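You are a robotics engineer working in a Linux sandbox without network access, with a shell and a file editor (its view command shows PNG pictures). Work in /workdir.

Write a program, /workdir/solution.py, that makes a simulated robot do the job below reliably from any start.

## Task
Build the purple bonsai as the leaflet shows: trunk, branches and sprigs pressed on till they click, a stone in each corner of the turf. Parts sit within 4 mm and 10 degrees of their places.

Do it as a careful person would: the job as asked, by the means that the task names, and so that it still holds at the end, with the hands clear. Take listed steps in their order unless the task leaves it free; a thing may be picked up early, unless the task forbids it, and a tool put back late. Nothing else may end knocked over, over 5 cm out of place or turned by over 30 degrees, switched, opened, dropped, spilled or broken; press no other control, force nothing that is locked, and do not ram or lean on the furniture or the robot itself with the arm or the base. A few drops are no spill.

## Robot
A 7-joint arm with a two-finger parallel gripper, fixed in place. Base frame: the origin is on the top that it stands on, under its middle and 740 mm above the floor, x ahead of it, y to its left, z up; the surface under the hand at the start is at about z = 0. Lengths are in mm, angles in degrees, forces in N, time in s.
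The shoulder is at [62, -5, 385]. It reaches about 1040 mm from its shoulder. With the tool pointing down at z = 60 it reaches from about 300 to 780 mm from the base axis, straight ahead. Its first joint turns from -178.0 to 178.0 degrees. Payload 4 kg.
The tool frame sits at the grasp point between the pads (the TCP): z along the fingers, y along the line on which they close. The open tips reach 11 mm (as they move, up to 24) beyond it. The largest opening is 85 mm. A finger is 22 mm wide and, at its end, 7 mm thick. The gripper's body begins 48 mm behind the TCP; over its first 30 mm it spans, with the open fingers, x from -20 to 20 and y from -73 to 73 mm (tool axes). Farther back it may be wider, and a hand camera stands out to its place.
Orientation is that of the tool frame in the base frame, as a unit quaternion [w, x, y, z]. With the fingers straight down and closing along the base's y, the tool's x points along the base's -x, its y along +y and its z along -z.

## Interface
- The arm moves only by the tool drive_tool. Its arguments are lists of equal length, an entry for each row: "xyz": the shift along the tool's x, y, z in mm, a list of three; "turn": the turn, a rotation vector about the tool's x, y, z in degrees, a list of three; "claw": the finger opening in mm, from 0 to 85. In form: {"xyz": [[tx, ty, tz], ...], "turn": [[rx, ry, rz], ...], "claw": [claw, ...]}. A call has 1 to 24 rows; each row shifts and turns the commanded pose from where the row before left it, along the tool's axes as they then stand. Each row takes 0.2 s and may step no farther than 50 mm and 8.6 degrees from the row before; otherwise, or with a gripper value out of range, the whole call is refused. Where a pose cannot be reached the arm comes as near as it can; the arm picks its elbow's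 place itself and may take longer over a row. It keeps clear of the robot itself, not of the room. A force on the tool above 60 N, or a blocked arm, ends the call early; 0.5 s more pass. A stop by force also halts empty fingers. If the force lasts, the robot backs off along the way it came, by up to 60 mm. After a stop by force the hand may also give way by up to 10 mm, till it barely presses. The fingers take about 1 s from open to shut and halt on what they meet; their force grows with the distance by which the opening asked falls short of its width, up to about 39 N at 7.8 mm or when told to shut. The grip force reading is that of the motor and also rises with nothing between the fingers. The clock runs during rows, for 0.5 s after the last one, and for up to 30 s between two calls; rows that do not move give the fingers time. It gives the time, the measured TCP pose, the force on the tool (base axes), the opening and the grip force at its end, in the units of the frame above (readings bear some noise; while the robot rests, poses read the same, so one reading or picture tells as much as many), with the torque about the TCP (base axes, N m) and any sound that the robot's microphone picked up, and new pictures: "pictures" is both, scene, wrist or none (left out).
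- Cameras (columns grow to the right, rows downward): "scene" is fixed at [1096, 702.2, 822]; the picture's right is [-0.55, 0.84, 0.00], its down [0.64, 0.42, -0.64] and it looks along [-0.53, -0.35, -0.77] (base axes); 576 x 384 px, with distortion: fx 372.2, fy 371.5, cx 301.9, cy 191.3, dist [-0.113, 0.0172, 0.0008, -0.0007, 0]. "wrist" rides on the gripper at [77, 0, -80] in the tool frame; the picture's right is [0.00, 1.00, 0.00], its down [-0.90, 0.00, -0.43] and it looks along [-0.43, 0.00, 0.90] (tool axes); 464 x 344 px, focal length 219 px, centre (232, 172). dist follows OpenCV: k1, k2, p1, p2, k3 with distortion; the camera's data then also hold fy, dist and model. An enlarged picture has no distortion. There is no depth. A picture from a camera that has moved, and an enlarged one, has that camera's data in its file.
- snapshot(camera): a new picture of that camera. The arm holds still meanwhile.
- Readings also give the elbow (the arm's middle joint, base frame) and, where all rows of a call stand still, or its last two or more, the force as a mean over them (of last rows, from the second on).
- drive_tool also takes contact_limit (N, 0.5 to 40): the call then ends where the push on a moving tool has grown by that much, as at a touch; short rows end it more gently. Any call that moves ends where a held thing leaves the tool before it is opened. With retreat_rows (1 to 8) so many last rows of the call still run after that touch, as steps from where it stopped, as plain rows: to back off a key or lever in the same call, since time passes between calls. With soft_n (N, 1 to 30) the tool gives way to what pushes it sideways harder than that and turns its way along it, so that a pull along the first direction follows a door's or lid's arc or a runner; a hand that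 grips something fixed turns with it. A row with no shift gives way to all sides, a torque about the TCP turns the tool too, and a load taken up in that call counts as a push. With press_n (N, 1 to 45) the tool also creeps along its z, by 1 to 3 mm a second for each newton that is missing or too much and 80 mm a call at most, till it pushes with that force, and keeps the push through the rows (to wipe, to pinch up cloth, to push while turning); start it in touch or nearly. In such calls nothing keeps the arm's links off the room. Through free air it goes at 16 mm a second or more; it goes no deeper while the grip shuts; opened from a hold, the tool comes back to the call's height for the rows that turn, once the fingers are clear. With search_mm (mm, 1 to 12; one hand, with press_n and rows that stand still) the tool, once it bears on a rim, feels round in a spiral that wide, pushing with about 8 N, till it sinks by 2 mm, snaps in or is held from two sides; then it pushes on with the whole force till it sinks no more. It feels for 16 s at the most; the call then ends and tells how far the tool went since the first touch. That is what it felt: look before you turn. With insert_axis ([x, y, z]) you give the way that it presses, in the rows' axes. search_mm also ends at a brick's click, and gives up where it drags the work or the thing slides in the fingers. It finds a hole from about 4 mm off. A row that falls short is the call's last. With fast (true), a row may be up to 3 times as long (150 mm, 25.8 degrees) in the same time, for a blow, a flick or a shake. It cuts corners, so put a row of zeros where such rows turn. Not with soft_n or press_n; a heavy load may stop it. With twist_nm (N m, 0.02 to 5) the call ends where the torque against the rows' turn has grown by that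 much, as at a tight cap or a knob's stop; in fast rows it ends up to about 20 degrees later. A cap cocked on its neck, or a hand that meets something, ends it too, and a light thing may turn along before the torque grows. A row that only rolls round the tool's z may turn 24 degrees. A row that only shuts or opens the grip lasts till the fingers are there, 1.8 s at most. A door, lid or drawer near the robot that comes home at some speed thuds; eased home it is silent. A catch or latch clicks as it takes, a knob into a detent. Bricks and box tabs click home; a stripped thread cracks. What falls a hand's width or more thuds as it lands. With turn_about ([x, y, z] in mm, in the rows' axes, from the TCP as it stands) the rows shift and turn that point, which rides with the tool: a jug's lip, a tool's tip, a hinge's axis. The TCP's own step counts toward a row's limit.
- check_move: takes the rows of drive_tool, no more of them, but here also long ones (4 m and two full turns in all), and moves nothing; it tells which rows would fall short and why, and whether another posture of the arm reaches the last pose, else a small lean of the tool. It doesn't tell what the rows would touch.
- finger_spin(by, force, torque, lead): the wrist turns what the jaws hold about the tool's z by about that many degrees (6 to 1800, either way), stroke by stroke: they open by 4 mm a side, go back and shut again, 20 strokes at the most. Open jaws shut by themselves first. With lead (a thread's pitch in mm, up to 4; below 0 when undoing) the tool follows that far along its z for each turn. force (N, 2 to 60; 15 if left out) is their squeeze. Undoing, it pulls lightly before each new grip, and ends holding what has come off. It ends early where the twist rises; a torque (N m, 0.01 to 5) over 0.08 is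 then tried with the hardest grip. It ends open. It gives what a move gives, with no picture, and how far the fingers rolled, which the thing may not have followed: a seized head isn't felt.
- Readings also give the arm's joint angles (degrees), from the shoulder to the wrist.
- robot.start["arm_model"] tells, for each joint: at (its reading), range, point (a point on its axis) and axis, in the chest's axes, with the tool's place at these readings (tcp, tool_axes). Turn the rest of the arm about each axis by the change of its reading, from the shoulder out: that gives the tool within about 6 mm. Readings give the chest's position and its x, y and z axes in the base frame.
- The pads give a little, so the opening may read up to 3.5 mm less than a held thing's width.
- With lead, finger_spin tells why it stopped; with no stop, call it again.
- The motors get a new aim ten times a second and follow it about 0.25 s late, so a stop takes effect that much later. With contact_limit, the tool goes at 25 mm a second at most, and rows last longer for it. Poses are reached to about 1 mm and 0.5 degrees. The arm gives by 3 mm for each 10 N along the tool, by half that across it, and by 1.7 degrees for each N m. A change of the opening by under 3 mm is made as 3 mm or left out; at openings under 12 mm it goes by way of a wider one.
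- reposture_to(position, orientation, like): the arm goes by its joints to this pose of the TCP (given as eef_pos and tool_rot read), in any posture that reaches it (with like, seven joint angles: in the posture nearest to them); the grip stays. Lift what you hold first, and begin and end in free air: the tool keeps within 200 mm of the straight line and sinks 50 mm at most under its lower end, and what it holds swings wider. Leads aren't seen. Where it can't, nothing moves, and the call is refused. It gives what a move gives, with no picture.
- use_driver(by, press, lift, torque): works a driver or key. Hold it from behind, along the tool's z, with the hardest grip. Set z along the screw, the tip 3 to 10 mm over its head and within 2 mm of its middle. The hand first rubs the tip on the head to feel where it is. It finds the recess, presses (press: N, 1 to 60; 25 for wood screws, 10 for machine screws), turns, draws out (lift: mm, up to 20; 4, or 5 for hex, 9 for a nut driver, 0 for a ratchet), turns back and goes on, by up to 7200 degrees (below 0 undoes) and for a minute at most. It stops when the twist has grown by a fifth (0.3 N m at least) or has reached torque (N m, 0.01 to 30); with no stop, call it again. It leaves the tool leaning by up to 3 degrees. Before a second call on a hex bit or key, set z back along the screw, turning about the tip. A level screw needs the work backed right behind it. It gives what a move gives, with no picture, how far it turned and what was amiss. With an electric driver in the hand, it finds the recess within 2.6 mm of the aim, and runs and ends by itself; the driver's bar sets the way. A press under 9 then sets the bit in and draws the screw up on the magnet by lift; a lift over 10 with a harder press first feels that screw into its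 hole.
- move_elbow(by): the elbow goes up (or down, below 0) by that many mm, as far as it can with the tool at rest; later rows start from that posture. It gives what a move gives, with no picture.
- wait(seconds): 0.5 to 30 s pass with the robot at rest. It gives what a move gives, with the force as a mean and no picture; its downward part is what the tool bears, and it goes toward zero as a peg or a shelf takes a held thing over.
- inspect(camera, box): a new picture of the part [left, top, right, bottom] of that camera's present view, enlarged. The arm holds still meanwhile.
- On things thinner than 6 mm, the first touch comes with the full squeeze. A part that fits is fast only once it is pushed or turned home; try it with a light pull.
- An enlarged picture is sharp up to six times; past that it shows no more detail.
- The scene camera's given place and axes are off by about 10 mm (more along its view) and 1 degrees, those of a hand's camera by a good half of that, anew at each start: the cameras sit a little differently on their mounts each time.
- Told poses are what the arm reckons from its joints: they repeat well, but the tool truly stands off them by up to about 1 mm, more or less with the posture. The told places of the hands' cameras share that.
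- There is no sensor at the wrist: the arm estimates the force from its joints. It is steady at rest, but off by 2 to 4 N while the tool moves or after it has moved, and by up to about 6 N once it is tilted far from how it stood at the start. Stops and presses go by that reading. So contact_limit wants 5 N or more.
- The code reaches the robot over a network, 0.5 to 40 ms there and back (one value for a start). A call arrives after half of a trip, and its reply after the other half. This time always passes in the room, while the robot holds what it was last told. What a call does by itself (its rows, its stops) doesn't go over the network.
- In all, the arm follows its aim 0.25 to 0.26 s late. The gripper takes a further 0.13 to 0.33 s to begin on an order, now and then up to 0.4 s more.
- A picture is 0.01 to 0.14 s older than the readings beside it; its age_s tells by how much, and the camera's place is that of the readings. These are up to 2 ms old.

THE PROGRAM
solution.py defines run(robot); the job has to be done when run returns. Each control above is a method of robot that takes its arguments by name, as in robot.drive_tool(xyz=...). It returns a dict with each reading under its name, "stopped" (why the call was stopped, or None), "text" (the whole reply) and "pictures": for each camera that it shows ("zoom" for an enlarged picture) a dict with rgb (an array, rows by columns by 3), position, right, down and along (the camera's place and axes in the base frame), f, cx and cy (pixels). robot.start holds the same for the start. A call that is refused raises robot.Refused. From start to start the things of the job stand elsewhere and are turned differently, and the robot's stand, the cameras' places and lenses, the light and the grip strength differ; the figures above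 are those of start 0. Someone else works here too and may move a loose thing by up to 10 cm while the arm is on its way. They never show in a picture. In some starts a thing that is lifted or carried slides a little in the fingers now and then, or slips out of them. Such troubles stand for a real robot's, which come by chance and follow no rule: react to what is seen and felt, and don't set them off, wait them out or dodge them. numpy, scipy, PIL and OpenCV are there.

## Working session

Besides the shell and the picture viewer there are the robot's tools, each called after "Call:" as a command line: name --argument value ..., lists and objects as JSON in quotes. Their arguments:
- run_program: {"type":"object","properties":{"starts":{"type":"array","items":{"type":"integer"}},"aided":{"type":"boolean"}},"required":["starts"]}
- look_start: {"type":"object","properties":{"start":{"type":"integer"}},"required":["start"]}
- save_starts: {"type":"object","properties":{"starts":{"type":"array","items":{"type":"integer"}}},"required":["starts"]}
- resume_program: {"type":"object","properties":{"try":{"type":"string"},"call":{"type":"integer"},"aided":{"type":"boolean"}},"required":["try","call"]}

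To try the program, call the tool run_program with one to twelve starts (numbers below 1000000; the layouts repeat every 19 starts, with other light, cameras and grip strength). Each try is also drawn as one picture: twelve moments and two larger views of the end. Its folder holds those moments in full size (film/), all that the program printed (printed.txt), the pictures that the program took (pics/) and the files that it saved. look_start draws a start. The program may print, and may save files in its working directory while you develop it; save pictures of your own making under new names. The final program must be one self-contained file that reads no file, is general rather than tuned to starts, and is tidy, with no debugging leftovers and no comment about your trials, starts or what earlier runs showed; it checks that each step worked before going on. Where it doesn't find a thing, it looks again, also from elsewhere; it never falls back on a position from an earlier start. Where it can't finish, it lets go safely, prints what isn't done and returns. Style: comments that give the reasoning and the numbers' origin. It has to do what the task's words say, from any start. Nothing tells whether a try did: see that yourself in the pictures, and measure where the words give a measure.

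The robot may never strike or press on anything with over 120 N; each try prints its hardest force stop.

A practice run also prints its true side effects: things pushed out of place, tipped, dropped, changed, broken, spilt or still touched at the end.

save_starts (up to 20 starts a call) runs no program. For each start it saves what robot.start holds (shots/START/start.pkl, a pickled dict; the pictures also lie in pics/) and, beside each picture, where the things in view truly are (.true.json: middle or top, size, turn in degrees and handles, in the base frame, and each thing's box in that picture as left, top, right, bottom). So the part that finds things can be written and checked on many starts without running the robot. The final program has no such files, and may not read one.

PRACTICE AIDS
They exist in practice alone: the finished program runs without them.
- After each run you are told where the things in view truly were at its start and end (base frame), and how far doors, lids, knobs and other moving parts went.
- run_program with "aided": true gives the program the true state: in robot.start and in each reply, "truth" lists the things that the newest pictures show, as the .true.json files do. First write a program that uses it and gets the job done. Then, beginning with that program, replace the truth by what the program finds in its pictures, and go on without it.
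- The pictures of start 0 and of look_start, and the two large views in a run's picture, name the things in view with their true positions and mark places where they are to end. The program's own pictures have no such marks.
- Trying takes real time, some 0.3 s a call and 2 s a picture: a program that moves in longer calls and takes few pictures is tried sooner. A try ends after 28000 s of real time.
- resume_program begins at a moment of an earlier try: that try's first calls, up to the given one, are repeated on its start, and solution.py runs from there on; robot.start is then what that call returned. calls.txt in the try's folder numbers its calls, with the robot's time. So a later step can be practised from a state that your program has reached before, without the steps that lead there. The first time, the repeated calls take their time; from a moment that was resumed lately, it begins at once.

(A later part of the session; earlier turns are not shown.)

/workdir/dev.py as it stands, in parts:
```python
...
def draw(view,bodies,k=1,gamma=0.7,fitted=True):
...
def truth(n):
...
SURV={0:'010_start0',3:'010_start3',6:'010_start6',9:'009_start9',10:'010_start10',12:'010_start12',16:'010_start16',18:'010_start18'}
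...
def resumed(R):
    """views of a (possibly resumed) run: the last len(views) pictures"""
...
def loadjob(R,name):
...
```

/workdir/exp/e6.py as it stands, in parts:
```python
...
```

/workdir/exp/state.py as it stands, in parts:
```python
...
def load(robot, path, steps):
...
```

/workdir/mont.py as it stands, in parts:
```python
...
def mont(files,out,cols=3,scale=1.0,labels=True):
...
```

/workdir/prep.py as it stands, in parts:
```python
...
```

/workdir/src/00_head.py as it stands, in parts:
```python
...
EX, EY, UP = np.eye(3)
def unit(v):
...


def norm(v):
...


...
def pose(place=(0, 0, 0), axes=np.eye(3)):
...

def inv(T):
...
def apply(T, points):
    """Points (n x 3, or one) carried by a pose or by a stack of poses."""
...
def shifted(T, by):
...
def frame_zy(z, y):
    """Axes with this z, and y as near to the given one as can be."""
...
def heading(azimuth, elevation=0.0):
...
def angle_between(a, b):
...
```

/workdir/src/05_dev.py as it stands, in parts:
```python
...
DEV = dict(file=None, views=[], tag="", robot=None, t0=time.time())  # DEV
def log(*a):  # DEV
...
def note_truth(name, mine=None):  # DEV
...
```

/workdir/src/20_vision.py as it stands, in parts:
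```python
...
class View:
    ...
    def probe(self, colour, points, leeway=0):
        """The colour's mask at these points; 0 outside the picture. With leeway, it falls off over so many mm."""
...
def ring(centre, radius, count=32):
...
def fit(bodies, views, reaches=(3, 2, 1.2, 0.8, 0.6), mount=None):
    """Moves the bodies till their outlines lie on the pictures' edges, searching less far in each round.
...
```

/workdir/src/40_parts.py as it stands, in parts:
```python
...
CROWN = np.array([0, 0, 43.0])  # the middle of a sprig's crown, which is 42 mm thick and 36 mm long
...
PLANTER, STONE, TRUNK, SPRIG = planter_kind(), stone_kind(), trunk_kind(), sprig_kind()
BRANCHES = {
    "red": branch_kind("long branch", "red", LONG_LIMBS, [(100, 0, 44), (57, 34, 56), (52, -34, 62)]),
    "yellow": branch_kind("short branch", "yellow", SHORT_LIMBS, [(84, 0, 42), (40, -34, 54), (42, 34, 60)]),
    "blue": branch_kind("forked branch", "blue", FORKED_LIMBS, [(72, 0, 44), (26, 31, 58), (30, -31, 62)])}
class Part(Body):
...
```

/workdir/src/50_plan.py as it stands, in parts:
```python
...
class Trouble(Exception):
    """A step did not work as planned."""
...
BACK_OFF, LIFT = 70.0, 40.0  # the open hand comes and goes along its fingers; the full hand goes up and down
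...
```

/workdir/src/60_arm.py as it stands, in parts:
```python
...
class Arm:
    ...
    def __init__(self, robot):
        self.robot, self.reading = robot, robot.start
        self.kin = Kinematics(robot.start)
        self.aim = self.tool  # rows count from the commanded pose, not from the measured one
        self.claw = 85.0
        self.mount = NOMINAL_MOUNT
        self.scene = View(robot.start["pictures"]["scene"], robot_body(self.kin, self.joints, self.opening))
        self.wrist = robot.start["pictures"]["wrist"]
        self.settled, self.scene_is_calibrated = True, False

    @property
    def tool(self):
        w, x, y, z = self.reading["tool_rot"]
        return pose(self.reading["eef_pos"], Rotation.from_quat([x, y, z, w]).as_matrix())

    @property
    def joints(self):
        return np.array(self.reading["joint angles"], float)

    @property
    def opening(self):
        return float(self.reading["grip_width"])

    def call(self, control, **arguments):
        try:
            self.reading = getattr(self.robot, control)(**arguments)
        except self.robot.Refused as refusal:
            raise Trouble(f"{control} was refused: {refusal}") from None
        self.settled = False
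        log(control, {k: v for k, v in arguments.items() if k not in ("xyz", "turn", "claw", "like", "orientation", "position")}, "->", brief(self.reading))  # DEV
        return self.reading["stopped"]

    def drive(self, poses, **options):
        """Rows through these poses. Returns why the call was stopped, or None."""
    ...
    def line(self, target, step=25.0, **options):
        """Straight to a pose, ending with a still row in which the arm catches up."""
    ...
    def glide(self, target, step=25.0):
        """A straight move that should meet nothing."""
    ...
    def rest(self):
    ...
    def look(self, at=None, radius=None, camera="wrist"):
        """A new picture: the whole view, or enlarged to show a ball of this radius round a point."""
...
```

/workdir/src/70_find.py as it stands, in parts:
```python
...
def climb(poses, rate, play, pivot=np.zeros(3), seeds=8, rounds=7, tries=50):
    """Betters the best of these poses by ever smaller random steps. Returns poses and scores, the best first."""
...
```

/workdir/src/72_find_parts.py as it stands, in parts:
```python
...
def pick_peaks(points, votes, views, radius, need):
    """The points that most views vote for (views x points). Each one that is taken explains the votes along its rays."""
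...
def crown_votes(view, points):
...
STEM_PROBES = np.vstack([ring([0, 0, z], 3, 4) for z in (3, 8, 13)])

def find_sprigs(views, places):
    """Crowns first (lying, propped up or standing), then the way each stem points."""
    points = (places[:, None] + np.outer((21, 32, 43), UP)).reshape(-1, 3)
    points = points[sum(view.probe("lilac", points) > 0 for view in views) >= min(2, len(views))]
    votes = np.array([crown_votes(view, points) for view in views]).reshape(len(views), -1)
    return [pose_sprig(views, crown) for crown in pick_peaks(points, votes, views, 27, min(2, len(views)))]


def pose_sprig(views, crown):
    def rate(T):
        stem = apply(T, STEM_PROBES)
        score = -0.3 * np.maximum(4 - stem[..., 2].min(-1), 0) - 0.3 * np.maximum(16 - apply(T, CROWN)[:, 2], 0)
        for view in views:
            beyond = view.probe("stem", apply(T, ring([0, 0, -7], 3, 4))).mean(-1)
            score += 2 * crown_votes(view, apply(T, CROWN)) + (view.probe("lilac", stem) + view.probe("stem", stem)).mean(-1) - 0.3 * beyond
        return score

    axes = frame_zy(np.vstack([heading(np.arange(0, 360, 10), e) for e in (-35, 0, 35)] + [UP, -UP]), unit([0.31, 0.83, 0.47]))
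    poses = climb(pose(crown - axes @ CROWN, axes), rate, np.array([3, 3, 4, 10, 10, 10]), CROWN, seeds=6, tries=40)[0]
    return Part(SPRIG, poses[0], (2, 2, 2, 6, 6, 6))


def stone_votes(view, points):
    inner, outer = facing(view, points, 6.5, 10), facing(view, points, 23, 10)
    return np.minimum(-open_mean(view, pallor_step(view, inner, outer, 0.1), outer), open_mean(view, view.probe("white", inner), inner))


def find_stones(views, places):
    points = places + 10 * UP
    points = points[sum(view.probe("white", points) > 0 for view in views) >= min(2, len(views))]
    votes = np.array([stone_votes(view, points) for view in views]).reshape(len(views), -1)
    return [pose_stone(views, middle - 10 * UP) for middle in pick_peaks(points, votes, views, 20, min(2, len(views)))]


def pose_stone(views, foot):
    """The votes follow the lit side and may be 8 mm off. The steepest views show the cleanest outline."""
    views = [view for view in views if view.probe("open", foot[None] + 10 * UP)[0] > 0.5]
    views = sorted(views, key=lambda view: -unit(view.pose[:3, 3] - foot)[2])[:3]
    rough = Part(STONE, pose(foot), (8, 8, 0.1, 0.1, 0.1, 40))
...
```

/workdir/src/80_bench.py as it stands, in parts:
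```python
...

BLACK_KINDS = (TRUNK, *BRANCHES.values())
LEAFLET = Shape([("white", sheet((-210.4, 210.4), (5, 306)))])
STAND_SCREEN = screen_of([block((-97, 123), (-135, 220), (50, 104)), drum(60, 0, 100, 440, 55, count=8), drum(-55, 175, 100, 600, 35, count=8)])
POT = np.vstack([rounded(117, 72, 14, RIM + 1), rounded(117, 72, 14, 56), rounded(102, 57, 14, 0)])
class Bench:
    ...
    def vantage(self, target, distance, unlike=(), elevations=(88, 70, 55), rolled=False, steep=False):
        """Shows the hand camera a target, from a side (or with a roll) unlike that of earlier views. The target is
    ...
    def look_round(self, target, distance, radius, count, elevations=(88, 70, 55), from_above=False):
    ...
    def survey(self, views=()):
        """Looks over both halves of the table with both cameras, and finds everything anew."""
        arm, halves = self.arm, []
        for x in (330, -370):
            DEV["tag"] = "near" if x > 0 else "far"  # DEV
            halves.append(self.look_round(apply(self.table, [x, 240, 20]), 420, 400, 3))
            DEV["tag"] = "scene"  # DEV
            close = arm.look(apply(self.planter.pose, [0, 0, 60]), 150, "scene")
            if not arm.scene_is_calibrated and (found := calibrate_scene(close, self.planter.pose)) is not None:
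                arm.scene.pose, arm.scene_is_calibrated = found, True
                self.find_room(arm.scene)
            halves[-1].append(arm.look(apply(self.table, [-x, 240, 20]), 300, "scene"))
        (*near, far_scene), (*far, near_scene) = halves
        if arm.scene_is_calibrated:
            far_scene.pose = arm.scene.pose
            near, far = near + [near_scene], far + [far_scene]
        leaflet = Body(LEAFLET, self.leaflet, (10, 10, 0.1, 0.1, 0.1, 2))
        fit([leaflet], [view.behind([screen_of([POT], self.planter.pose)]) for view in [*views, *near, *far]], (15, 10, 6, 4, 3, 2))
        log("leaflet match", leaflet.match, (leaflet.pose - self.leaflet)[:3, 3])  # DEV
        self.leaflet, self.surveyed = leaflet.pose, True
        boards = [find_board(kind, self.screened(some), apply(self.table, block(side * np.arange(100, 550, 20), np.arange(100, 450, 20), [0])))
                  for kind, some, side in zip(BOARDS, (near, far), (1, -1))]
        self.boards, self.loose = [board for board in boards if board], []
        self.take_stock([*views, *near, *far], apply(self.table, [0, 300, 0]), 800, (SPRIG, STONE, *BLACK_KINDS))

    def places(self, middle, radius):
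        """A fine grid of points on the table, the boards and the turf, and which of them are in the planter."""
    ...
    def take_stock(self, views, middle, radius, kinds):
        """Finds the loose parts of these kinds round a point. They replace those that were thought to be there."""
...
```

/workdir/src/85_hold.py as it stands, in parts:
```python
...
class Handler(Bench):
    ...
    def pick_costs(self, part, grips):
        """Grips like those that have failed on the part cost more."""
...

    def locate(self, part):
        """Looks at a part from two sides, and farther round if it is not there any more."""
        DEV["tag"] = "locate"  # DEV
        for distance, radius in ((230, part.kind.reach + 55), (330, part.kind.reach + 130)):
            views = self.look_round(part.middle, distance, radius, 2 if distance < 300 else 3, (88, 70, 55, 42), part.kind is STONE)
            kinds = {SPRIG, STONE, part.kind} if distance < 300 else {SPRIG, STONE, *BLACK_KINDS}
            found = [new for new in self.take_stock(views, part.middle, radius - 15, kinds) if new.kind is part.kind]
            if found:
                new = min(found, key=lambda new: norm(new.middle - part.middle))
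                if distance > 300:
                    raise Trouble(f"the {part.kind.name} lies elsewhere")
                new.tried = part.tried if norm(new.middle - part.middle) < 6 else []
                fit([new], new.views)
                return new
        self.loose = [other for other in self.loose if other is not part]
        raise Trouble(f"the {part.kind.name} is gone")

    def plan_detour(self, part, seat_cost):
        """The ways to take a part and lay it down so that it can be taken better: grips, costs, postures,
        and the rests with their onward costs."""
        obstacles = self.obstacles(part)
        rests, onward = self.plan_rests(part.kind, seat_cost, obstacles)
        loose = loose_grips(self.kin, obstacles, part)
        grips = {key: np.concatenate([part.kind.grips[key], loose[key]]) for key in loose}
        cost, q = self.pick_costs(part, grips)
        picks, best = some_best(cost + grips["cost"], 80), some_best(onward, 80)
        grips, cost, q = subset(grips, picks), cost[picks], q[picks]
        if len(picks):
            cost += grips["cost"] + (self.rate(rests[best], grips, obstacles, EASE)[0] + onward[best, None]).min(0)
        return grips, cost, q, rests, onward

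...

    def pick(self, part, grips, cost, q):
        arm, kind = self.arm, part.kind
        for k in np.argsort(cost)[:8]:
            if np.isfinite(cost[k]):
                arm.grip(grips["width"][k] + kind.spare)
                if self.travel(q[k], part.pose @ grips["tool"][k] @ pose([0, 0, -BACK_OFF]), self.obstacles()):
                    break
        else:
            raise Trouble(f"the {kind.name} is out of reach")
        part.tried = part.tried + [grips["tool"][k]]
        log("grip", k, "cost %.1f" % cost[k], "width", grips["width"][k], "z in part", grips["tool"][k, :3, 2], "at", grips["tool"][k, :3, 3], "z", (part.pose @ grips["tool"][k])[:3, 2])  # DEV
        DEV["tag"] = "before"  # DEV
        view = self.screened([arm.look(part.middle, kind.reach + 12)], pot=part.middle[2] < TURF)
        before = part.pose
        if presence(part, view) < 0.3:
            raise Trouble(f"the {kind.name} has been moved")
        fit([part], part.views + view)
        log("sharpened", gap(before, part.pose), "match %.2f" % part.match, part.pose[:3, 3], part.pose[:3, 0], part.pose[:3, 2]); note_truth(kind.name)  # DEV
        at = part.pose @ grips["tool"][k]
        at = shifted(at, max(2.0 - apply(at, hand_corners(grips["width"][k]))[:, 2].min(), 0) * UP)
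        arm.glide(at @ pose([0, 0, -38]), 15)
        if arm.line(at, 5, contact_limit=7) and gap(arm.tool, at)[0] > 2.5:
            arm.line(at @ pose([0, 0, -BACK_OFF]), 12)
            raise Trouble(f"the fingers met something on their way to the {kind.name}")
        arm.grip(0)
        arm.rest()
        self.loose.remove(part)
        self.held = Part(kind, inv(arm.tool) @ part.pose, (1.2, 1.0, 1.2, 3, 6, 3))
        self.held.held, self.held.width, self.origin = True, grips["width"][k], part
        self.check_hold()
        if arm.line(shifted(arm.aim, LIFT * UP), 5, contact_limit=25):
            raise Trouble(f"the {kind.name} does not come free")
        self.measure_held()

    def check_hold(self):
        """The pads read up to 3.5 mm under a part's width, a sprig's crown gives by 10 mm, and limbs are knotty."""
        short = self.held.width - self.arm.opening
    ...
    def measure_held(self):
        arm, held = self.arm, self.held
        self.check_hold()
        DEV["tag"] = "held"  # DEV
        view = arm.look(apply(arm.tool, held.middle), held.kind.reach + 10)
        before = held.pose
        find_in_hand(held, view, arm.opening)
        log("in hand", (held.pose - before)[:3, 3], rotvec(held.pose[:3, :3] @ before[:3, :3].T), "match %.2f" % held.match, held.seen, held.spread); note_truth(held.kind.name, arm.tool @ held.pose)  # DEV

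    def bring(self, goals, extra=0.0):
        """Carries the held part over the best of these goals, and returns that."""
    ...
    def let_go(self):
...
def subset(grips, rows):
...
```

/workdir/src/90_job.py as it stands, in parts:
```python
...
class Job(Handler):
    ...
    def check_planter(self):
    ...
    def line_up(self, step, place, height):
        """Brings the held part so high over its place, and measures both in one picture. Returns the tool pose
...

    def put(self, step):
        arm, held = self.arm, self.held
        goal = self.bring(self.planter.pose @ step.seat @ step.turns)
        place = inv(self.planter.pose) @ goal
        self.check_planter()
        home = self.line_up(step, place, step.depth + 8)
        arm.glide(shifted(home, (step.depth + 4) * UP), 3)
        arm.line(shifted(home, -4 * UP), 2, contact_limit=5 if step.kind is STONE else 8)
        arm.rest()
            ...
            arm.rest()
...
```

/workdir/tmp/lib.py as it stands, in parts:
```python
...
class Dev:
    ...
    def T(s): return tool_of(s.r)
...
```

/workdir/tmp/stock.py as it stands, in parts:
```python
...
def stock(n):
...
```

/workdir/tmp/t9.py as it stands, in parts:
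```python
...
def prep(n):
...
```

```bash
cd /workdir && tail -22 runs/019_start0/log.txt | cut -c1-200 | head -12; ls runs/019_start0/*.pkl; ls runs/019_start0/pics | tail -4; cat dev.py | head -120
```

```text
 337 wait {'seconds': 0.5} -> t745 [219.9, 358.1, 122.8] F[2.6, -1.2, 2.3] w56.3 
 338 picture 54 before f624
 338 sharpened (np.float64(0.17169835005452838), np.float64(0.23823068166103376)) match 0.00 [207.4 315.3  14. ] [ 0.8 -0.5 -0.2] [0.3 0.1 1. ]
 338    truth [([43.0, 350.0, 21.0], 30.0, 90), ([343.0, 189.0, 21.0], 171.0, 90), ([76.0, 444.0, 21.0], -176.0, 90), ([358.0, 291.0, 21.0], -80.0, 90), ([220.0, 317.0, 44.0], 180.0, 0), ([379.0, 436.
 338 drive_tool {} -> t747 [220.5, 342.2, 95.6] F[1.6, -0.2, 2.7] w56.3 joints allow a turn about the tool's z of: [270.0, -170.0]
 339 drive_tool {'contact_limit': 7} -> t749 [219.6, 323.1, 62.5] F[1.8, -0.4, 3.8] w56.3 joints allow a turn about the tool's z of: [270.0, -170.0]
 341 drive_tool {} -> t751 [219.4, 323.3, 63.0] F[1.7, -1.1, 6.4] w48.3 joints allow a turn about the tool's z of: [270.0, -170.0]
 342 wait {'seconds': 0.5} -> t752 [219.4, 323.2, 62.9] F[1.8, -1.2, 6.5] w48.3 
 342 Traceback (most recent call last):
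  File "solution.py", line 2018, in run
    job.fetch(step); dump(job, "held%d" % k)
    ~~~~~~~~~^^^^^^
runs/019_start0/done3.pkl
runs/019_start0/done4.pkl
runs/019_start0/done5.pkl
runs/019_start0/done6.pkl
runs/019_start0/done7.pkl
runs/019_start0/held3.pkl
runs/019_start0/held4.pkl
runs/019_start0/held5.pkl
runs/019_start0/held6.pkl
runs/019_start0/held7.pkl
runs/019_start0/views.pkl
487_zoom.json
487_zoom.png
491_zoom.json
491_zoom.png
# offline helpers
import sys,os,glob,pickle,json,time
src=''.join(open(f).read() for f in sorted(glob.glob('/workdir/src/*.py')))
exec(compile(src,'src','exec'),globals())
from mont import mont
np.set_printoptions(precision=2,suppress=True,linewidth=170)
def logview(p,mount=None,bias=0):
    if p['cam']=='scene': return View(p,Body(Shape([]),np.eye(4)))
    tool=shifted(told_camera(p)@inv(NOMINAL_MOUNT),-np.asarray(bias))
    return View(p,hand_body(p['grip']),tool,NOMINAL_MOUNT if mount is None else mount)
def draw(view,bodies,k=1,gamma=0.7,fitted=True):
    keep=view.pose,view.tool
    if fitted and hasattr(view,'fitted'):
        if view.tool is not None: view.tool=view.fitted@inv(view.pose)@view.tool
        view.pose=view.fitted
    im=(255*(view.rgb[...,::-1]/255)**gamma).astype(np.uint8)
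    im=cv2.resize(im,None,fx=k,fy=k,interpolation=cv2.INTER_CUBIC)
    o=outline(view,bodies,3)
    if o is not None:
        for u in view.project(o['point'])[0]:
            u=(u+.5)*k-.5; im[int(round(u[1])),int(round(u[0]))]=(255,255,0)
            if k>1: im[int(round(u[1])),int(round(u[0]))-1]=(255,255,0)
    view.pose,view.tool=keep
    return im
def six(M,N=None): 
    N=NOMINAL_MOUNT if N is None else N
    return np.r_[M[:3,3]-N[:3,3],rotvec(M[:3,:3]@N[:3,:3].T)]
def baviews(R,tags):
    ba=pickle.load(open('/workdir/tmp/ba.pkl','rb'))[R]
    L=[p for p in pickle.load(open(f'/workdir/runs/{R}/log.pkl','rb')) if p['cam']=='wrist']
    V=[]
    for p,C in zip(L,ba['cams']):
        if p['tag'] in tags: V.append(View(p,hand_body(p['grip']),C@inv(ba['mount']),ba['mount']))
    return V
def shapefit(make,theta,sigma,sets,reaches,extra=None,hand=hand_body,view_play=ARM_PLAY,verbose=True):
    """sets: list of (body,views[,others]); joint GN over theta, body poses, view jitter + dilation"""
    theta=np.array(theta,float); t0=theta.copy(); nt=len(theta); sigma=np.broadcast_to(sigma,theta.shape)
    allv=[v for s in sets for v in s[1]]; cam0={id(v):(v.pose,v.tool) for v in allv}; jit={id(v):np.zeros(7) for v in allv}
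    for reach in reaches:
        shape=make(theta); alts=[make(theta+0.05*np.eye(nt)[k]) for k in range(nt)]
        N=nt+6*len(sets)+7*len(allv); H=np.zeros((N,N)); g=np.zeros(N)
        H[range(nt),range(nt)]=sigma**-2.; g[:nt]=(t0-theta)/sigma**2
        if extra:
            e0=extra(theta); E=np.array([(extra(theta+0.05*np.eye(nt)[k])-e0)/0.05 for k in range(nt)]).T; H[:nt,:nt]+=E.T@E; g[:nt]-=E.T@e0
        c=nt+6*len(sets); errs=[]
        for si,s in enumerate(sets):
            b=s[0]; b.shape=shape; sl=slice(nt+6*si,nt+6*si+6); H[sl,sl]+=np.diag(b.play**-2.)
            for v in s[1]:
                pl=np.r_[view_play,0.4]; H[c:c+7,c:c+7]+=np.diag(pl**-2.); g[c:c+7]-=jit[id(v)]/pl**2
                o=measure_outline(v,[b]+(list(s[2]) if len(s)>2 else []),reach)
                if o is not None:
                    o={k:x[o['body']==0] for k,x in o.items()}; T=b.placed(v); eye=apply(inv(T),v.pose[:3,3]); n=len(o['offset'])
                    def pts(sh):
                        P=[p[1] for p in sh.pieces(eye)]; st=np.cumsum([0]+[len(p) for p in P])[o['piece']]; P=np.vstack(P)
                        return P[st+o['corners'][:,0]]*(1-o['share'][:,None])+P[st+o['corners'][:,1]]*o['share'][:,None]
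                    if n:
                        p0=pts(shape); pull=o['pull']@T[:3,:3]; J=np.zeros((n,N))
                        for k in range(nt): J[:,k]=np.sum((pts(alts[k])-p0)*pull,1)/0.05
                        J[:,sl]=twist_rows(o,slice(None),T[:3,3],v.tool[:3,:3] if b.held else np.eye(3))
                        if not b.held: J[:,c:c+6]=-twist_rows(o,slice(None),v.pose[:3,3])
                        J[:,c+6]=1; e=o['offset']-jit[id(v)][6]; wd=np.maximum(.3*reach*o['scale'],.5); w=o['clear']/(1+(e/wd)**2)**2/np.maximum(wd,1)**2
                        H+=J.T@(J*w[:,None]); g+=J.T@(w*e); errs+=list((e/o['scale'])[o['clear']>.5])
                c+=7
        d=np.linalg.solve(H,g); theta+=d[:nt]; c=nt+6*len(sets)
        for si,s in enumerate(sets):
            s[0].pose=nudged(s[0].pose,d[nt+6*si:nt+6*si+6])
            for v in s[1]:
                jit[id(v)]+=d[c:c+7]; c+=7; C,Tl=cam0[id(v)]; v.pose=nudged(C,jit[id(v)])
                if Tl is not None: v.tool=v.pose@inv(C)@Tl
    if verbose: print('median err mm',np.median(np.abs(errs)),len(errs),'dil',np.mean([j[6] for j in jit.values()]),'jit',np.std([j[:6] for j in jit.values()],0))
    for s in sets: s[0].shape=make(theta)
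    return theta,np.sqrt(np.diag(np.linalg.inv(H)))[:nt]
def rect(v,T,xr,yr,res,grid=10,gamma=1):
    X,Y=np.meshgrid(np.arange(*xr,res),np.arange(yr[1],yr[0],-res)); P=np.stack([X,Y,0*X],-1)@T[:3,:3].T+T[:3,3]
    im=(255*(sample(v.rgb,v.project(P)[0],0)[...,::-1]/255)**gamma).astype(np.uint8).copy()
    if grid:
        for x in np.arange(np.ceil(xr[0]/grid)*grid,xr[1],grid): u=int((x-xr[0])/res); im[::2,u]=(255,255,0); cv2.putText(im,'%d'%x,(u,10),0,.33,(0,0,255))
        for y in np.arange(np.floor(yr[1]/grid)*grid,yr[0],-grid): u=int((yr[1]-y)/res); im[u,::2]=(255,255,0); cv2.putText(im,'%d'%y,(0,u),0,.33,(0,0,255))
    return im
def tri(views,pix):
    A=np.zeros((3,3)); b=np.zeros(3)
    for v,u in zip(views,pix):
        r=v.rays(np.array(u,float)); P=np.eye(3)-np.outer(r,r); A+=P; b+=P@v.pose[:3,3]
    X=np.linalg.solve(A,b); return X,[round(float(norm(v.project(X)[0]-u)),1) for v,u in zip(views,pix)]
def lines(im,view,pts,col=(0,255,255),closed=True,k=1):
    uv,z=view.project(np.array(pts,float))
    if (z>5).all(): cv2.polylines(im,[np.round(((uv+.5)*k-.5)*16).astype(np.int32)],closed,col,1,cv2.LINE_AA,4)

class FakeRobot:
    def __init__(s,start): s.start=start
def start_arm(n): return Arm(FakeRobot(pickle.load(open(f'/workdir/shots/{n}/start.pkl','rb'))))
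KIN=start_arm(0).kin
def truth(n):
    T={}
    for f in glob.glob(f'/workdir/shots/*/pics/*.true.json'):
        if int(f.split('/')[3])%19==n%19:
            for t in json.load(open(f))['things']: T[(t['name'],tuple(t['centre']))]=t
    return list(T.values())
def runviews(R,mount=None,only=None):
    R=glob.glob(f'/workdir/runs/{R}*')[0] if not R.startswith('/') else R
    M=pickle.load(open(R+'/views.pkl','rb')); F=sorted([f for f in glob.glob(R+'/pics/*.png') if int(os.path.basename(f).split('_')[0])>0],key=lambda f:int(os.path.basename(f).split('_')[0])); V=[]
    for k,(m,f) in enumerate(zip(M,F)):
        if only is not None and k+1 not in only: V.append(None); continue
        p=dict(m,rgb=cv2.imread(f)[...,::-1])
        if m['tool'] is None: v=View(p,robot_body(KIN,m['q'],m['opening'])); v.pose=m['pose']
        else: v=View(p,hand_body(m['opening']),m['tool'],inv(m['tool'])@m['pose'] if mount is None else mount)
        v.tag=m['tag']; v.number=k+1; v.meta=m; V.append(v)
    return V
SURV={0:'010_start0',3:'010_start3',6:'010_start6',9:'009_start9',10:'010_start10',12:'010_start12',16:'010_start16',18:'010_start18'}
def survey(n,R=None):
    R='/workdir/runs/'+(R or SURV[n]); B=pickle.load(open(R+'/bench.pkl','rb'))
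    return B,runviews(R,B['mount'])
def resumed(R):
    """views of a (possibly resumed) run: the last len(views) pictures"""
    R=glob.glob(f'/workdir/runs/{R}*')[0]; M=pickle.load(open(R+'/views.pkl','rb'))
    F=sorted([f for f in glob.glob(R+'/pics/*.png') if int(os.path.basename(f).split('_')[0])>0],key=lambda f:int(os.path.basename(f).split('_')[0]))
    class L(dict):
        def __missing__(s,k):
            m=M[k-1]
            for f in F[max(k-1+len(F)-len(M)-3,0):]:
```

```bash
cd /workdir && ls runs/019_start0/film | tail -4; sed -n 120,140p dev.py; cat mont.py | head -30; python - <<'E'
import json
t=json.load(open('/workdir/shots/0/pics/'+[f for f in __import__('os').listdir('/workdir/shots/0/pics') if 'true' in f][0]))
print([x for x in t['things'] if 'sprig' in x['name']][0])
E
```

```text
08_544s.png
09_609s.png
10_682s.png
11_752s.png
            for f in F[max(k-1+len(F)-len(M)-3,0):]:
                rgb=cv2.imread(f)[...,::-1]
                if int(rgb.sum())==m['sum']: break
            else: raise KeyError(k)
            p=dict(m,rgb=rgb)
            if m['tool'] is None: v=View(p,robot_body(KIN,m['q'],m['opening'])); v.pose=m['pose']
            else: v=View(p,hand_body(m['opening']),m['tool'],inv(m['tool'])@m['pose'])
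            v.tag=m['tag']; v.number=k; v.meta=m; v.file=f; s[k]=v; return v
    V=L(); V.tags=[m['tag'] for m in M]; return V
exec(open('/workdir/exp/state.py').read(),globals())
def loadjob(R,name):
    R=glob.glob(f'/workdir/runs/{R}*')[0]; S=pickle.load(open(f'{R}/{name}.pkl','rb')); steps=leaflet_steps()
    return load(FakeRobot(S.get('reading',S['start'])),f'{R}/{name}.pkl',steps),steps
def show(im,k=2):
    m=(im==(255,255,0)).all(-1); im[cv2.dilate(m.astype(np.uint8),np.ones((k,k)))>0]=(255,255,0); return im
import sys,cv2,numpy as np
def mont(files,out,cols=3,scale=1.0,labels=True):
    ims=[cv2.imread(f) if isinstance(f,str) else f for f in files]
    h=max(i.shape[0] for i in ims); w=max(i.shape[1] for i in ims)
    rows=(len(ims)+cols-1)//cols
    M=np.zeros((rows*h,cols*w,3),np.uint8)
    for k,i in enumerate(ims):
        i=i.copy()
        if labels and isinstance(files[k],str): cv2.putText(i,files[k].split('/')[-1][:-4],(3,14),0,0.5,(0,255,255),1)
        M[k//cols*h:k//cols*h+i.shape[0],k%cols*w:k%cols*w+i.shape[1]]=i
    if scale!=1: M=cv2.resize(M,None,fx=scale,fy=scale,interpolation=cv2.INTER_AREA if scale<1 else cv2.INTER_CUBIC)
    cv2.imwrite(out,M)
if __name__=='__main__':
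    mont(sys.argv[4:],sys.argv[1],int(sys.argv[2]),float(sys.argv[3]))
{'name': 'round sprig', 'centre': [43.0, 350.0, 21.0], 'size': [44.0, 42.0, 60.0], 'yaw': 30.0, 'tilt': 90, 'foot_top_z': [0.0, 42.0]}
```

```bash
cd /workdir && cat > tmp/u1.py <<'E'
from dev import *
V=resumed('019'); print(len(V.tags),V.tags[-6:])
n=len(V.tags)
S=Part(SPRIG,pose([220,317,14]))
ims=[draw(V[k],[S],gamma=.6) for k in (n-2,n-1,n)]
mont(ims,'tmp/a.png',3)
E
python tmp/u1.py 2>&1 || (cd /workdir && python -c "import sys; sys.path.insert(0,'.'); exec(open('tmp/u1.py').read())")
```

```text
54 ['planter', 'lineup', 'after', 'locate', 'locate', 'before']
```

View /workdir/tmp/a.png

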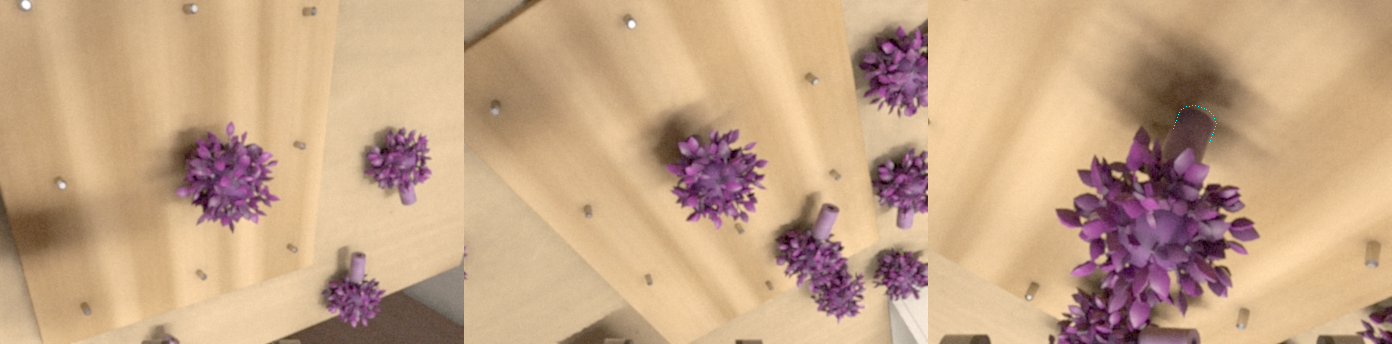

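```bash
cd /workdir && cat > tmp/u1.py <<'E'
from dev import *
V=resumed('019'); n=len(V.tags)
print(V[n].tool)
import json
S=set()
for k in range(19):
    for t in truth(k):
        if 'sprig' in t['name']: S.add((tuple(t['size']),t['tilt'],t['centre'][2],tuple(t['foot_top_z'])))
for s in sorted(S): print(s)
E
python tmp/u1.py; grep -h "w3[0-9]\.\|grip" runs/005_start19/*.txt | head -5; ls runs/005_start19
```

```text
[[ -0.57   0.82  -0.   219.9 ]
 [  0.71   0.49  -0.5  358.1 ]
 [ -0.41  -0.28  -0.87 122.8 ]
 [  0.     0.     0.     1.  ]]
((44.0, 42.0, 60.0), 0, 44.0, (14.0, 74.0))
((44.0, 42.0, 60.0), 90, 21.0, (-9.0, 51.0))
((44.0, 42.0, 60.0), 90, 21.0, (-6.0, 48.0))
((44.0, 42.0, 60.0), 90, 21.0, (0.0, 42.0))
((44.0, 42.0, 60.0), 90, 35.0, (5.0, 65.0))
((44.0, 42.0, 60.0), 90, 35.0, (13.0, 57.0))
((44.0, 42.0, 60.0), 90, 35.0, (13.0, 58.0))
((44.0, 42.0, 60.0), 90, 35.0, (14.0, 56.0))
((44.0, 42.0, 60.0), 91, 35.0, (14.0, 57.0))
((44.0, 42.0, 60.0), 94, 36.0, (14.0, 59.0))
((44.0, 42.0, 60.0), 180, 30.0, (0.0, 60.0))
grip 85 85.1 0.1
grip 45 45.2 0.0
grip 15 15.1 0.1
grip 0 0.0 29.7
grip 45 45.2 0.0
calls.txt
film
film.png
log.pkl
pics
printed.txt
solution.py
```

```bash
cd /workdir && python - <<'E'
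p='src/72_find_parts.py'; s=open(p).read()
old=s[s.index('def find_sprigs('):s.index('def stone_votes(')]
new='''def find_sprigs(views, places):
    """Crowns first (lying, propped up or standing), then the way each stem points."""
    points = (places[:, None] + np.outer((21, 32, 43), UP)).reshape(-1, 3)
    points = points[sum(view.probe("lilac", points) > 0 for view in views) >= min(2, len(views))]
    votes = np.array([crown_votes(view, points) for view in views]).reshape(len(views), -1)
    return [pose_sprig(views, crown, np.unique(places[norm((places - crown)[:, :2]) < 25, 2]))
            for crown in pick_peaks(points, votes, views, 27, min(2, len(views)))]


def pose_sprig(views, crown, levels):
    """Its crown is a drum, so it nearly always lies flat on one of these levels, or stands on either end."""

    def rate(T):
        stem = apply(T, STEM_PROBES)
        score = -0.3 * np.maximum(2 + levels[0] - stem[..., 2].min(-1), 0) - 0.3 * np.maximum(16 + levels[0] - apply(T, CROWN)[:, 2], 0)
        for view in views:
            beyond = view.probe("stem", apply(T, ring([0, 0, -7], 3, 4))).mean(-1)
            in_sight = norm(np.cross(T[:, :3, 2], unit(crown - view.pose[:3, 3]))) > 0.7
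            in_sight |= T[:, :3, 2] @ (crown - view.pose[:3, 3]) > 0
            shown = (view.probe("lilac", stem) + view.probe("stem", stem)).mean(-1) - 0.3 * beyond
            score += 2 * crown_votes(view, apply(T, CROWN)) + np.where(in_sight, shown, np.minimum(shown + 1, 1))
        return score / len(views)

    def best(stems, heights, play):
        axes = frame_zy(stems, unit([0.31, 0.83, 0.47]))
        poses = np.vstack([pose(np.r_[crown[:2], z] - axes @ CROWN, axes) for z in heights])
        poses, scores = climb(poses, rate, np.array(play), CROWN, seeds=6, tries=40)
        return scores[0], Part(SPRIG, poses[0], np.maximum(0.6 * np.array(play), 0.3))

    level = heading(np.arange(0, 360, 10))
    ways = [best(level, levels + 21, [3, 3, 0, 0, 0, 10]), best([UP], levels + 43, [3, 3, 0, 0, 0, 0]),
            best([-UP], levels + 17, [3, 3, 0, 0, 0, 0])]
    score, propped = best(np.vstack([heading(np.arange(0, 360, 10), e) for e in (-35, 0, 35)]), [crown[2]], [3, 3, 4, 10, 10, 10])
    DEV["sprig"] = [w[0] for w in ways] + [score]  # DEV
    return max(ways + [(score - 0.35, propped)], key=lambda way: way[0])[1]


'''
s=s.replace(old,new)
open(p,'w').write(s)
E
cat tmp/stock.py; sed -n 1,40p src/70_find.py
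```

```text
# cached stock of the surveyed layouts
import sys; sys.path.insert(0,'/workdir'); sys.path.insert(0,'/workdir/tmp')
from t9 import *
import dev
KINDS = {k.name: k for k in (PLANTER, STONE, SPRIG, *BLACK_KINDS, *BOARDS)}
def stock(n):
    job=Job(FakeRobot(pickle.load(open(f'/workdir/shots/{n}/start.pkl','rb')))); f=f'/workdir/tmp/stock{n}.pkl'
    if not os.path.exists(f):
        B,V,d=prep(n); V=[copy(v) for v in V]
        for v in V: v.screens=v.screens[:1]; v.masks={}
        job.arm.mount=B['mount']
        job.table,job.leaflet,job.surveyed=B['table'],B['leaflet'],True; job.planter=Part(PLANTER,B['planter'])
        near=[v for v in V if v.tag=='near']+[v for v in V if v.tool is None][3:4]; far=[v for v in V if v.tag=='far']+[v for v in V if v.tool is None][1:2]
        job.boards=[find_board(k,job.screened(s),apply(job.table,block(side*np.arange(100,550,20),np.arange(100,450,20),[0]))) for k,s,side in zip(BOARDS,(near,far),(1,-1))]
        job.take_stock([v for v in V if v.tag=='cal']+near+far,apply(job.table,[0,300,0]),800,(SPRIG,STONE,*BLACK_KINDS))
        P=lambda p:(p.kind.name,p.pose)
        pickle.dump(dict(mount=B['mount'],table=job.table,leaflet=job.leaflet,planter=job.planter.pose,boards=[P(p) for p in job.boards],loose=[P(p) for p in job.loose]),open(f,'wb'))
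    S=pickle.load(open(f,'rb')); job.arm.mount=S['mount']; job.table,job.leaflet,job.surveyed=S['table'],S['leaflet'],True; job.planter=Part(PLANTER,S['planter'])
    job.boards=[Part(KINDS[k],T) for k,T in S['boards']]; job.loose=[Part(KINDS[k],T) for k,T in S['loose']]
    return job
if __name__=='__main__':
    for n in SURV: stock(n)
# ---------------------------------------------------------------- finding things
# A thing is first found by probes, points that should (weight > 0) or should not show a colour; then its outline is fitted.

def probe_score(poses, probes, views):
    return sum(weight * view.probe(colour, apply(poses, points)).mean(-1) for view in views for colour, points, weight in probes)


def climb(poses, rate, play, pivot=np.zeros(3), seeds=8, rounds=7, tries=50):
    """Betters the best of these poses by ever smaller random steps. Returns poses and scores, the best first."""
    random = np.random.default_rng(0)
    scores = np.concatenate([rate(poses[k:k + 4000]) for k in range(0, len(poses), 4000)])
    poses = poses[np.argsort(-scores)[:seeds]]
    for k in range(rounds):
        six = random.normal(size=(len(poses), tries, 6)) * play * 0.7 ** k
        six[:, 0] = 0
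        turns = rot(six[..., 3:].reshape(-1, 3)).reshape(len(poses), tries, 3, 3) @ poses[:, None, :3, :3]
        tried = pose(apply(poses, pivot)[:, None] + six[..., :3] - turns @ pivot, turns)
        scores = rate(tried.reshape(-1, 4, 4)).reshape(len(poses), tries)
        poses, scores = tried[np.arange(len(poses)), scores.argmax(1)], scores.max(1)
    order = np.argsort(-scores)
    return poses[order], scores[order]


def distinct(poses, count, mm, degrees):
    """The first few poses that differ from each other."""
    kept = []
    for T in poses:
        if len(kept) < count and all(np.any(np.greater(gap(T, other), (mm, degrees))) for other in kept):
            kept.append(T)
    return kept


def level_poses(places, turn_step):
    """Upright poses at each of these places, turned every way."""
    turns = axis_turns(UP, np.arange(0, 360, turn_step))
    return pose(np.reshape(places, (-1, 1, 3)), turns).reshape(-1, 4, 4)


def around(place, reach, step):
    ticks = np.arange(-reach, reach + 1, step)
```

```bash
cd /workdir && cat > tmp/u2.py <<'E'
import sys; sys.path.insert(0,'/workdir/tmp')
from stock import *
import dev
for n in SURV:
    job=stock(n); B,V,d=prep(n); V=[copy(v) for v in V]
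    for v in V: v.screens=v.screens[:1]; v.masks={}
    near=[v for v in V if v.tag=='near']+[v for v in V if v.tool is None][3:4]
    job.loose=[]; t0=time.time()
    F=job.take_stock([v for v in V if v.tag in('cal','far')]+near,apply(job.table,[0,300,0]),800,(SPRIG,))
    out=[]
    for t in truth(n):
        if 'sprig' in t['name'] and 'board' not in t['name']:
            p=min(F,key=lambda p:norm(apply(p.pose,[0,0,30])-t['centre'])); e=apply(p.pose,[0,0,30])-t['centre']
            out.append('%.0f/%.0f/%.0f'%(norm(e[:2]),e[2],angle_between(p.pose[:3,2],UP)-t['tilt']))
    print(n,len(F),'%.1fs'%(time.time()-t0),out)
job,steps=loadjob('019','done7'); V=resumed('019'); n=len(V.tags)
F=job.take_stock([V[n-2],V[n-1]],np.array([220,317,50]),80,(SPRIG,)); print([ (p.pose[:3,3],p.pose[:3,2]) for p in F],DEV['sprig'])
E
python tmp/u2.py
```

```text
0 10 3.3s ['1/0/0', '1/0/0', '15/3/-50', '17/9/-90', '8/-2/26', '4/0/0', '3/0/0']
3 10 3.3s ['14/9/-90', '4/0/0', '2/0/0', '2/0/0', '10/-7/-69', '3/0/0', '1/0/0']
6 10 3.2s ['1/0/0', '0/0/0', '19/0/0', '0/0/0', '18/0/0', '1/0/0', '3/-1/-4']
9 10 3.4s ['2/0/0', '1/0/0', '1/0/0', '2/0/0', '26/0/0', '2/0/0', '3/0/0']
10 10 3.3s ['3/0/0', '2/0/0', '3/0/0', '3/0/0', '2/0/0', '1/-5/-140', '1/0/0']
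12 10 3.3s ['2/0/0', '10/-2/-32', '1/0/0', '3/0/0', '7/0/0', '1/0/0', '4/0/0', '1/0/0']
16 10 3.3s ['1/0/0', '3/0/0', '1/0/0', '2/0/0', '1/-6/-33', '1/0/0', '4/0/-1']
18 10 3.2s ['2/0/0', '3/0/0', '1/0/0', '1/0/0', '2/0/0', '12/-3/-31', '2/0/0', '3/0/0', '13/-3/-31']
[(array([216.26, 317.37,  14.  ]), array([0., 0., 1.]))] [np.float64(0.7359615862369537), np.float64(2.5792919397354126), np.float64(1.2876753211021423), np.float64(2.676663398742676)]
```

```bash
cd /workdir && python - <<'E'
p='src/60_arm.py'; s=open(p).read()
s=s.replace('''        self.settled, self.scene_is_calibrated = True, False
''','''        self.settled, self.scene_is_calibrated = True, False
        self.clicks = 0  # how many snaps the microphone has heard
''')
s=s.replace('''        self.settled = False
        log(control''','''        self.settled = False
        self.clicks += sum(line.count("snap") + line.count("click") for line in self.reading["text"].splitlines() if line.startswith("heard"))
        log(control''')
s=s.replace('''    def call(self, control''','''    @property
    def force(self):
        return np.array(self.reading["ft_force"], float)

    def call(self, control''')
open(p,'w').write(s)

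p='src/85_hold.py'; s=open(p).read()
old=s[s.index('    def locate(self, part):'):s.index('    def plan_detour(')]
new='''    def locate(self, part):
        """Looks at a part from two sides, or more if its outline is not clear, and farther round if it is not there."""
        DEV["tag"] = "locate"  # DEV
        kind, views, new = part.kind, [], None
        for elevations in ((88, 70, 55, 42), (88, 70, 55, 42), (55, 42, 30), (70, 55, 42)):
            self.vantage(part.middle, 230, views, elevations, steep=kind is STONE and not views)
            views.append(self.arm.look(part.middle, kind.reach + 55))
            if len(views) > 1:
                found = [p for p in self.take_stock(views, part.middle, kind.reach + 40, {SPRIG, STONE, kind}) if p.kind is kind]
                new = min(found, key=lambda p: norm(p.middle - part.middle), default=None)
                if new is not None:
                    fit([new], new.views, (5, 3, 2, 1.2, 0.8, 0.6))
                    log("located", new.middle, "match %.2f" % new.match, new.seen, new.pose[:3, 2]); note_truth(kind.name, new.pose @ pose([0, 0, 30 * (kind is SPRIG)]))  # DEV
                    if new.match > 0.45 and new.seen > 15:
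                        break
                elif len(views) > 2:
                    break
        if new is None:
            self.loose = [other for other in self.loose if other is not part]
            self.take_stock(self.look_round(part.middle, 330, kind.reach + 130, 3), part.middle, kind.reach + 115, ALL_KINDS)
            raise Trouble(f"the {kind.name} is not where it was")
        new.tried = part.tried if norm(new.middle - part.middle) < 6 else []
        new.failures = part.failures
        return new

'''
s=s.replace(old,new)
s=s.replace('''        fit([part], part.views + view)
''','''        fit([part], part.views + view, (5, 3, 2, 1.2, 0.8, 0.6))
''')
open(p,'w').write(s)
p='src/80_bench.py'; s=open(p).read()
s=s.replace('''BLACK_KINDS = (TRUNK, *BRANCHES.values())
''','''BLACK_KINDS = (TRUNK, *BRANCHES.values())
ALL_KINDS = (SPRIG, STONE, *BLACK_KINDS)
''').replace('800, (SPRIG, STONE, *BLACK_KINDS))','800, ALL_KINDS)')
open(p,'w').write(s)

p='src/90_job.py'; s=open(p).read()
old=s[s.index('    def put(self, step):'):]
new='''    def push(self, force, **options):
        """Pushes straight down."""
        arm = self.arm
        return arm.drive([arm.aim] * 4, press_n=force, insert_axis=(-arm.aim[2, :3]).tolist(), **options)

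    def enter(self, step, home):
        """Lowers the held part over its peg, feeling round if it bears on the peg's end. Tells whether it is on."""
        arm = self.arm
        arm.glide(shifted(home, (step.depth + 4) * UP), 3)
        arm.line(shifted(home, -1 * UP), 2, contact_limit=6)
        log("touch at", (arm.tool - home)[:3, 3])  # DEV
        if (arm.tool - home)[2, 3] > step.depth / 2:
            self.push(9, search_mm=4)
            log("searched to", (arm.tool - home)[:3, 3])  # DEV
        return (arm.tool - home)[2, 3] < step.depth / 2

    def press(self, home, clicks):
        arm = self.arm
        for force in (8, 12, 16, 21, 27, 35, 45):
            if arm.clicks > clicks or (arm.tool - home)[2, 3] < -8:
                break
            self.push(force)
            log("pressed", force, "to", (arm.tool - home)[:3, 3])  # DEV
        arm.rest()
        log("rested at", (arm.tool - home)[:3, 3])  # DEV
        for _ in range(8):
            if arm.force[2] < 4:
                break
            arm.drive([shifted(arm.aim, 0.25 * arm.force[2] * UP)] * 2)
            log("eased at", (arm.tool - home)[:3, 3])  # DEV
        return arm.clicks > clicks

    def press_anew(self, step, clicks):
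        """Takes a new, firm hold of a part that is on its peg, and presses it home."""
        arm, kind = self.arm, step.kind
        part = Part(kind, self.planter.pose @ step.seat, (1, 1, 2, 2, 2, 2))
        grips = subset(kind.grips, kind.grips["cost"] < 2.4)
        cost, q = self.pick_costs(part, grips)
        self.loose.append(part)
        self.grasp(part, grips, cost + grips["cost"], q)
        clicked = self.press(arm.tool, clicks)
        self.let_go()
        return clicked

    def put(self, step):
        arm, held = self.arm, self.held
        goal = self.bring(self.planter.pose @ step.seat @ step.turns)
        place = inv(self.planter.pose) @ goal
        self.check_planter()
        clicks = arm.clicks
        for attempt in range(3):
            home = self.line_up(step, place, step.depth + 8)
            if step.kind is STONE:
                arm.glide(shifted(home, 4 * UP), 3)
                arm.line(shifted(home, -4 * UP), 2, contact_limit=5)
                break
            if self.enter(step, home):
                break
        else:
            raise Trouble(f"the {step.name} does not go on")
        off_axis = norm(apply(inv(held.pose), [0, 0, 15])[:2]) > 25
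        clicked = step.kind is STONE or not off_axis and self.press(home, clicks)
        self.let_go()
        step.seat = place
        if not clicked and not self.press_anew(step, clicks):
            raise Trouble(f"the {step.name} does not click")
        self.built.append(step)
        DEV["tag"] = "after"  # DEV
        arm.look(apply(self.planter.pose @ place, step.kind.middle), step.kind.reach + 20)
        note_truth(step.kind.name, self.planter.pose @ place @ pose([0, 0, 30 * (step.kind is SPRIG)]))  # DEV


'''
s=s.replace(old,new)
open(p,'w').write(s)

p='src/85_hold.py'; s=open(p).read()
s=s.replace('''    def pick(self, part, grips, cost, q):
        arm, kind''','''    def grasp(self, part, grips, cost, q):
        arm, kind''')
s=s.replace('''        self.check_hold()
        if arm.line(shifted(arm.aim, LIFT * UP), 5, contact_limit=25):
            raise Trouble(f"the {kind.name} does not come free")
''','''        self.check_hold()

    def pick(self, part, grips, cost, q):
        self.grasp(part, grips, cost, q)
        if self.arm.line(shifted(self.arm.aim, LIFT * UP), 5, contact_limit=25):
            raise Trouble(f"the {part.kind.name} does not come free")
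''')
s=s.replace('''"match %.2f" % part.match, part.pose[:3, 3], part.pose[:3, 0], part.pose[:3, 2]); note_truth(kind.name)''','''"match %.2f" % part.match, part.seen); note_truth(kind.name, part.pose @ pose([0, 0, 30 * (kind is SPRIG)]))''')
s=s.replace("note_truth(held.kind.name, arm.tool @ held.pose)","note_truth(held.kind.name, arm.tool @ held.pose @ pose([0, 0, 30 * (held.kind is SPRIG)]))")
open(p,'w').write(s)
p='src/90_job.py'; s=open(p).read()
s=s.replace("note_truth(held.kind.name, arm.tool @ held.pose)","note_truth(held.kind.name, arm.tool @ held.pose @ pose([0, 0, 30 * (held.kind is SPRIG)]))")
open(p,'w').write(s)
E
./prep.py 019 done7 11
```

```text
2101 solution.py
019_start0 call 423 t 726.5 [['423', '726.5', 's', 'inspect'], ['424', '729.5', 's', 'reposture_to']]
```

Call:
resume_program --try "019_start0" --call 423 --aided true

```text
start 0: the program ran to its end; ended at 784 s after 43 calls; force stops 0; side effects: none; picture: runs/020_start0/film.png
truly, at the start (base frame, mm): tree planter middle [520.0, 240.0, 41.0], turned 180.0 degrees; marble stone middle [475.0, 112.0, 10.0], turned 51.0 degrees; marble stone middle [510.0, 390.0, 10.0], turned -35.0 degrees; marble stone middle [563.0, 132.0, 10.0], turned 49.0 degrees; marble stone middle [377.0, 359.0, 10.0], turned -33.0 degrees; wrapped trunk middle [884.0, 372.0, 45.0], turned -109.0 degrees; long branch middle [885.0, 226.0, 50.0], turned -174.0 degrees; short branch middle [598.0, 395.0, 26.0], turned -100.0 degrees; forked branch middle [732.0, 135.0, 23.0], turned 127.0 degrees; round sprig middle [43.0, 350.0, 21.0], turned 30.0 degrees; round sprig middle [343.0, 189.0, 21.0], turned 171.0 degrees; round sprig middle [76.0, 444.0, 21.0], turned -176.0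 degrees; round sprig middle [358.0, 291.0, 21.0], turned -80.0 degrees; round sprig middle [220.0, 317.0, 44.0], turned 180.0 degrees; round sprig middle [379.0, 436.0, 21.0], turned -139.0 degrees; round sprig middle [263.0, 455.0, 21.0], turned 144.0 degrees
truly, at the end (base frame, mm): tree planter middle [520.0, 240.0, 41.0], turned 180.0 degrees; marble stone middle [592.0, 208.0, 66.0], turned 177.0 degrees; marble stone middle [444.0, 272.0, 66.0], turned 178.0 degrees; marble stone middle [446.0, 207.0, 66.0], turned 175.0 degrees; marble stone middle [593.0, 273.0, 66.0], turned -180.0 degrees; wrapped trunk middle [529.0, 223.0, 153.0], turned 178.0 degrees; long branch middle [618.0, 239.0, 163.0], turned -180.0 degrees; short branch middle [448.0, 240.0, 182.0], turned -179.0 degrees; forked branch middle [693.0, 60.0, 24.0], turned 172.0 degrees; round sprig middle [43.0, 350.0, 21.0], turned 30.0 degrees; round sprig middle [343.0, 189.0, 21.0], turned 171.0 degrees; round sprig middle [76.0, 444.0, 21.0], turned -176.0 degrees; round sprig middle [358.0, 291.0, 21.0], turned -80.0 degrees; round sprig middle [671.0, 110.0, 21.0], turned -68.0 degrees; round sprig middle [379.0, 436.0, 21.0], turned -139.0 degrees; round sprig middle [263.0, 455.0, 21.0], turned 144.0 degrees
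trouble at 8 Trouble('the sprig has been moved')
```

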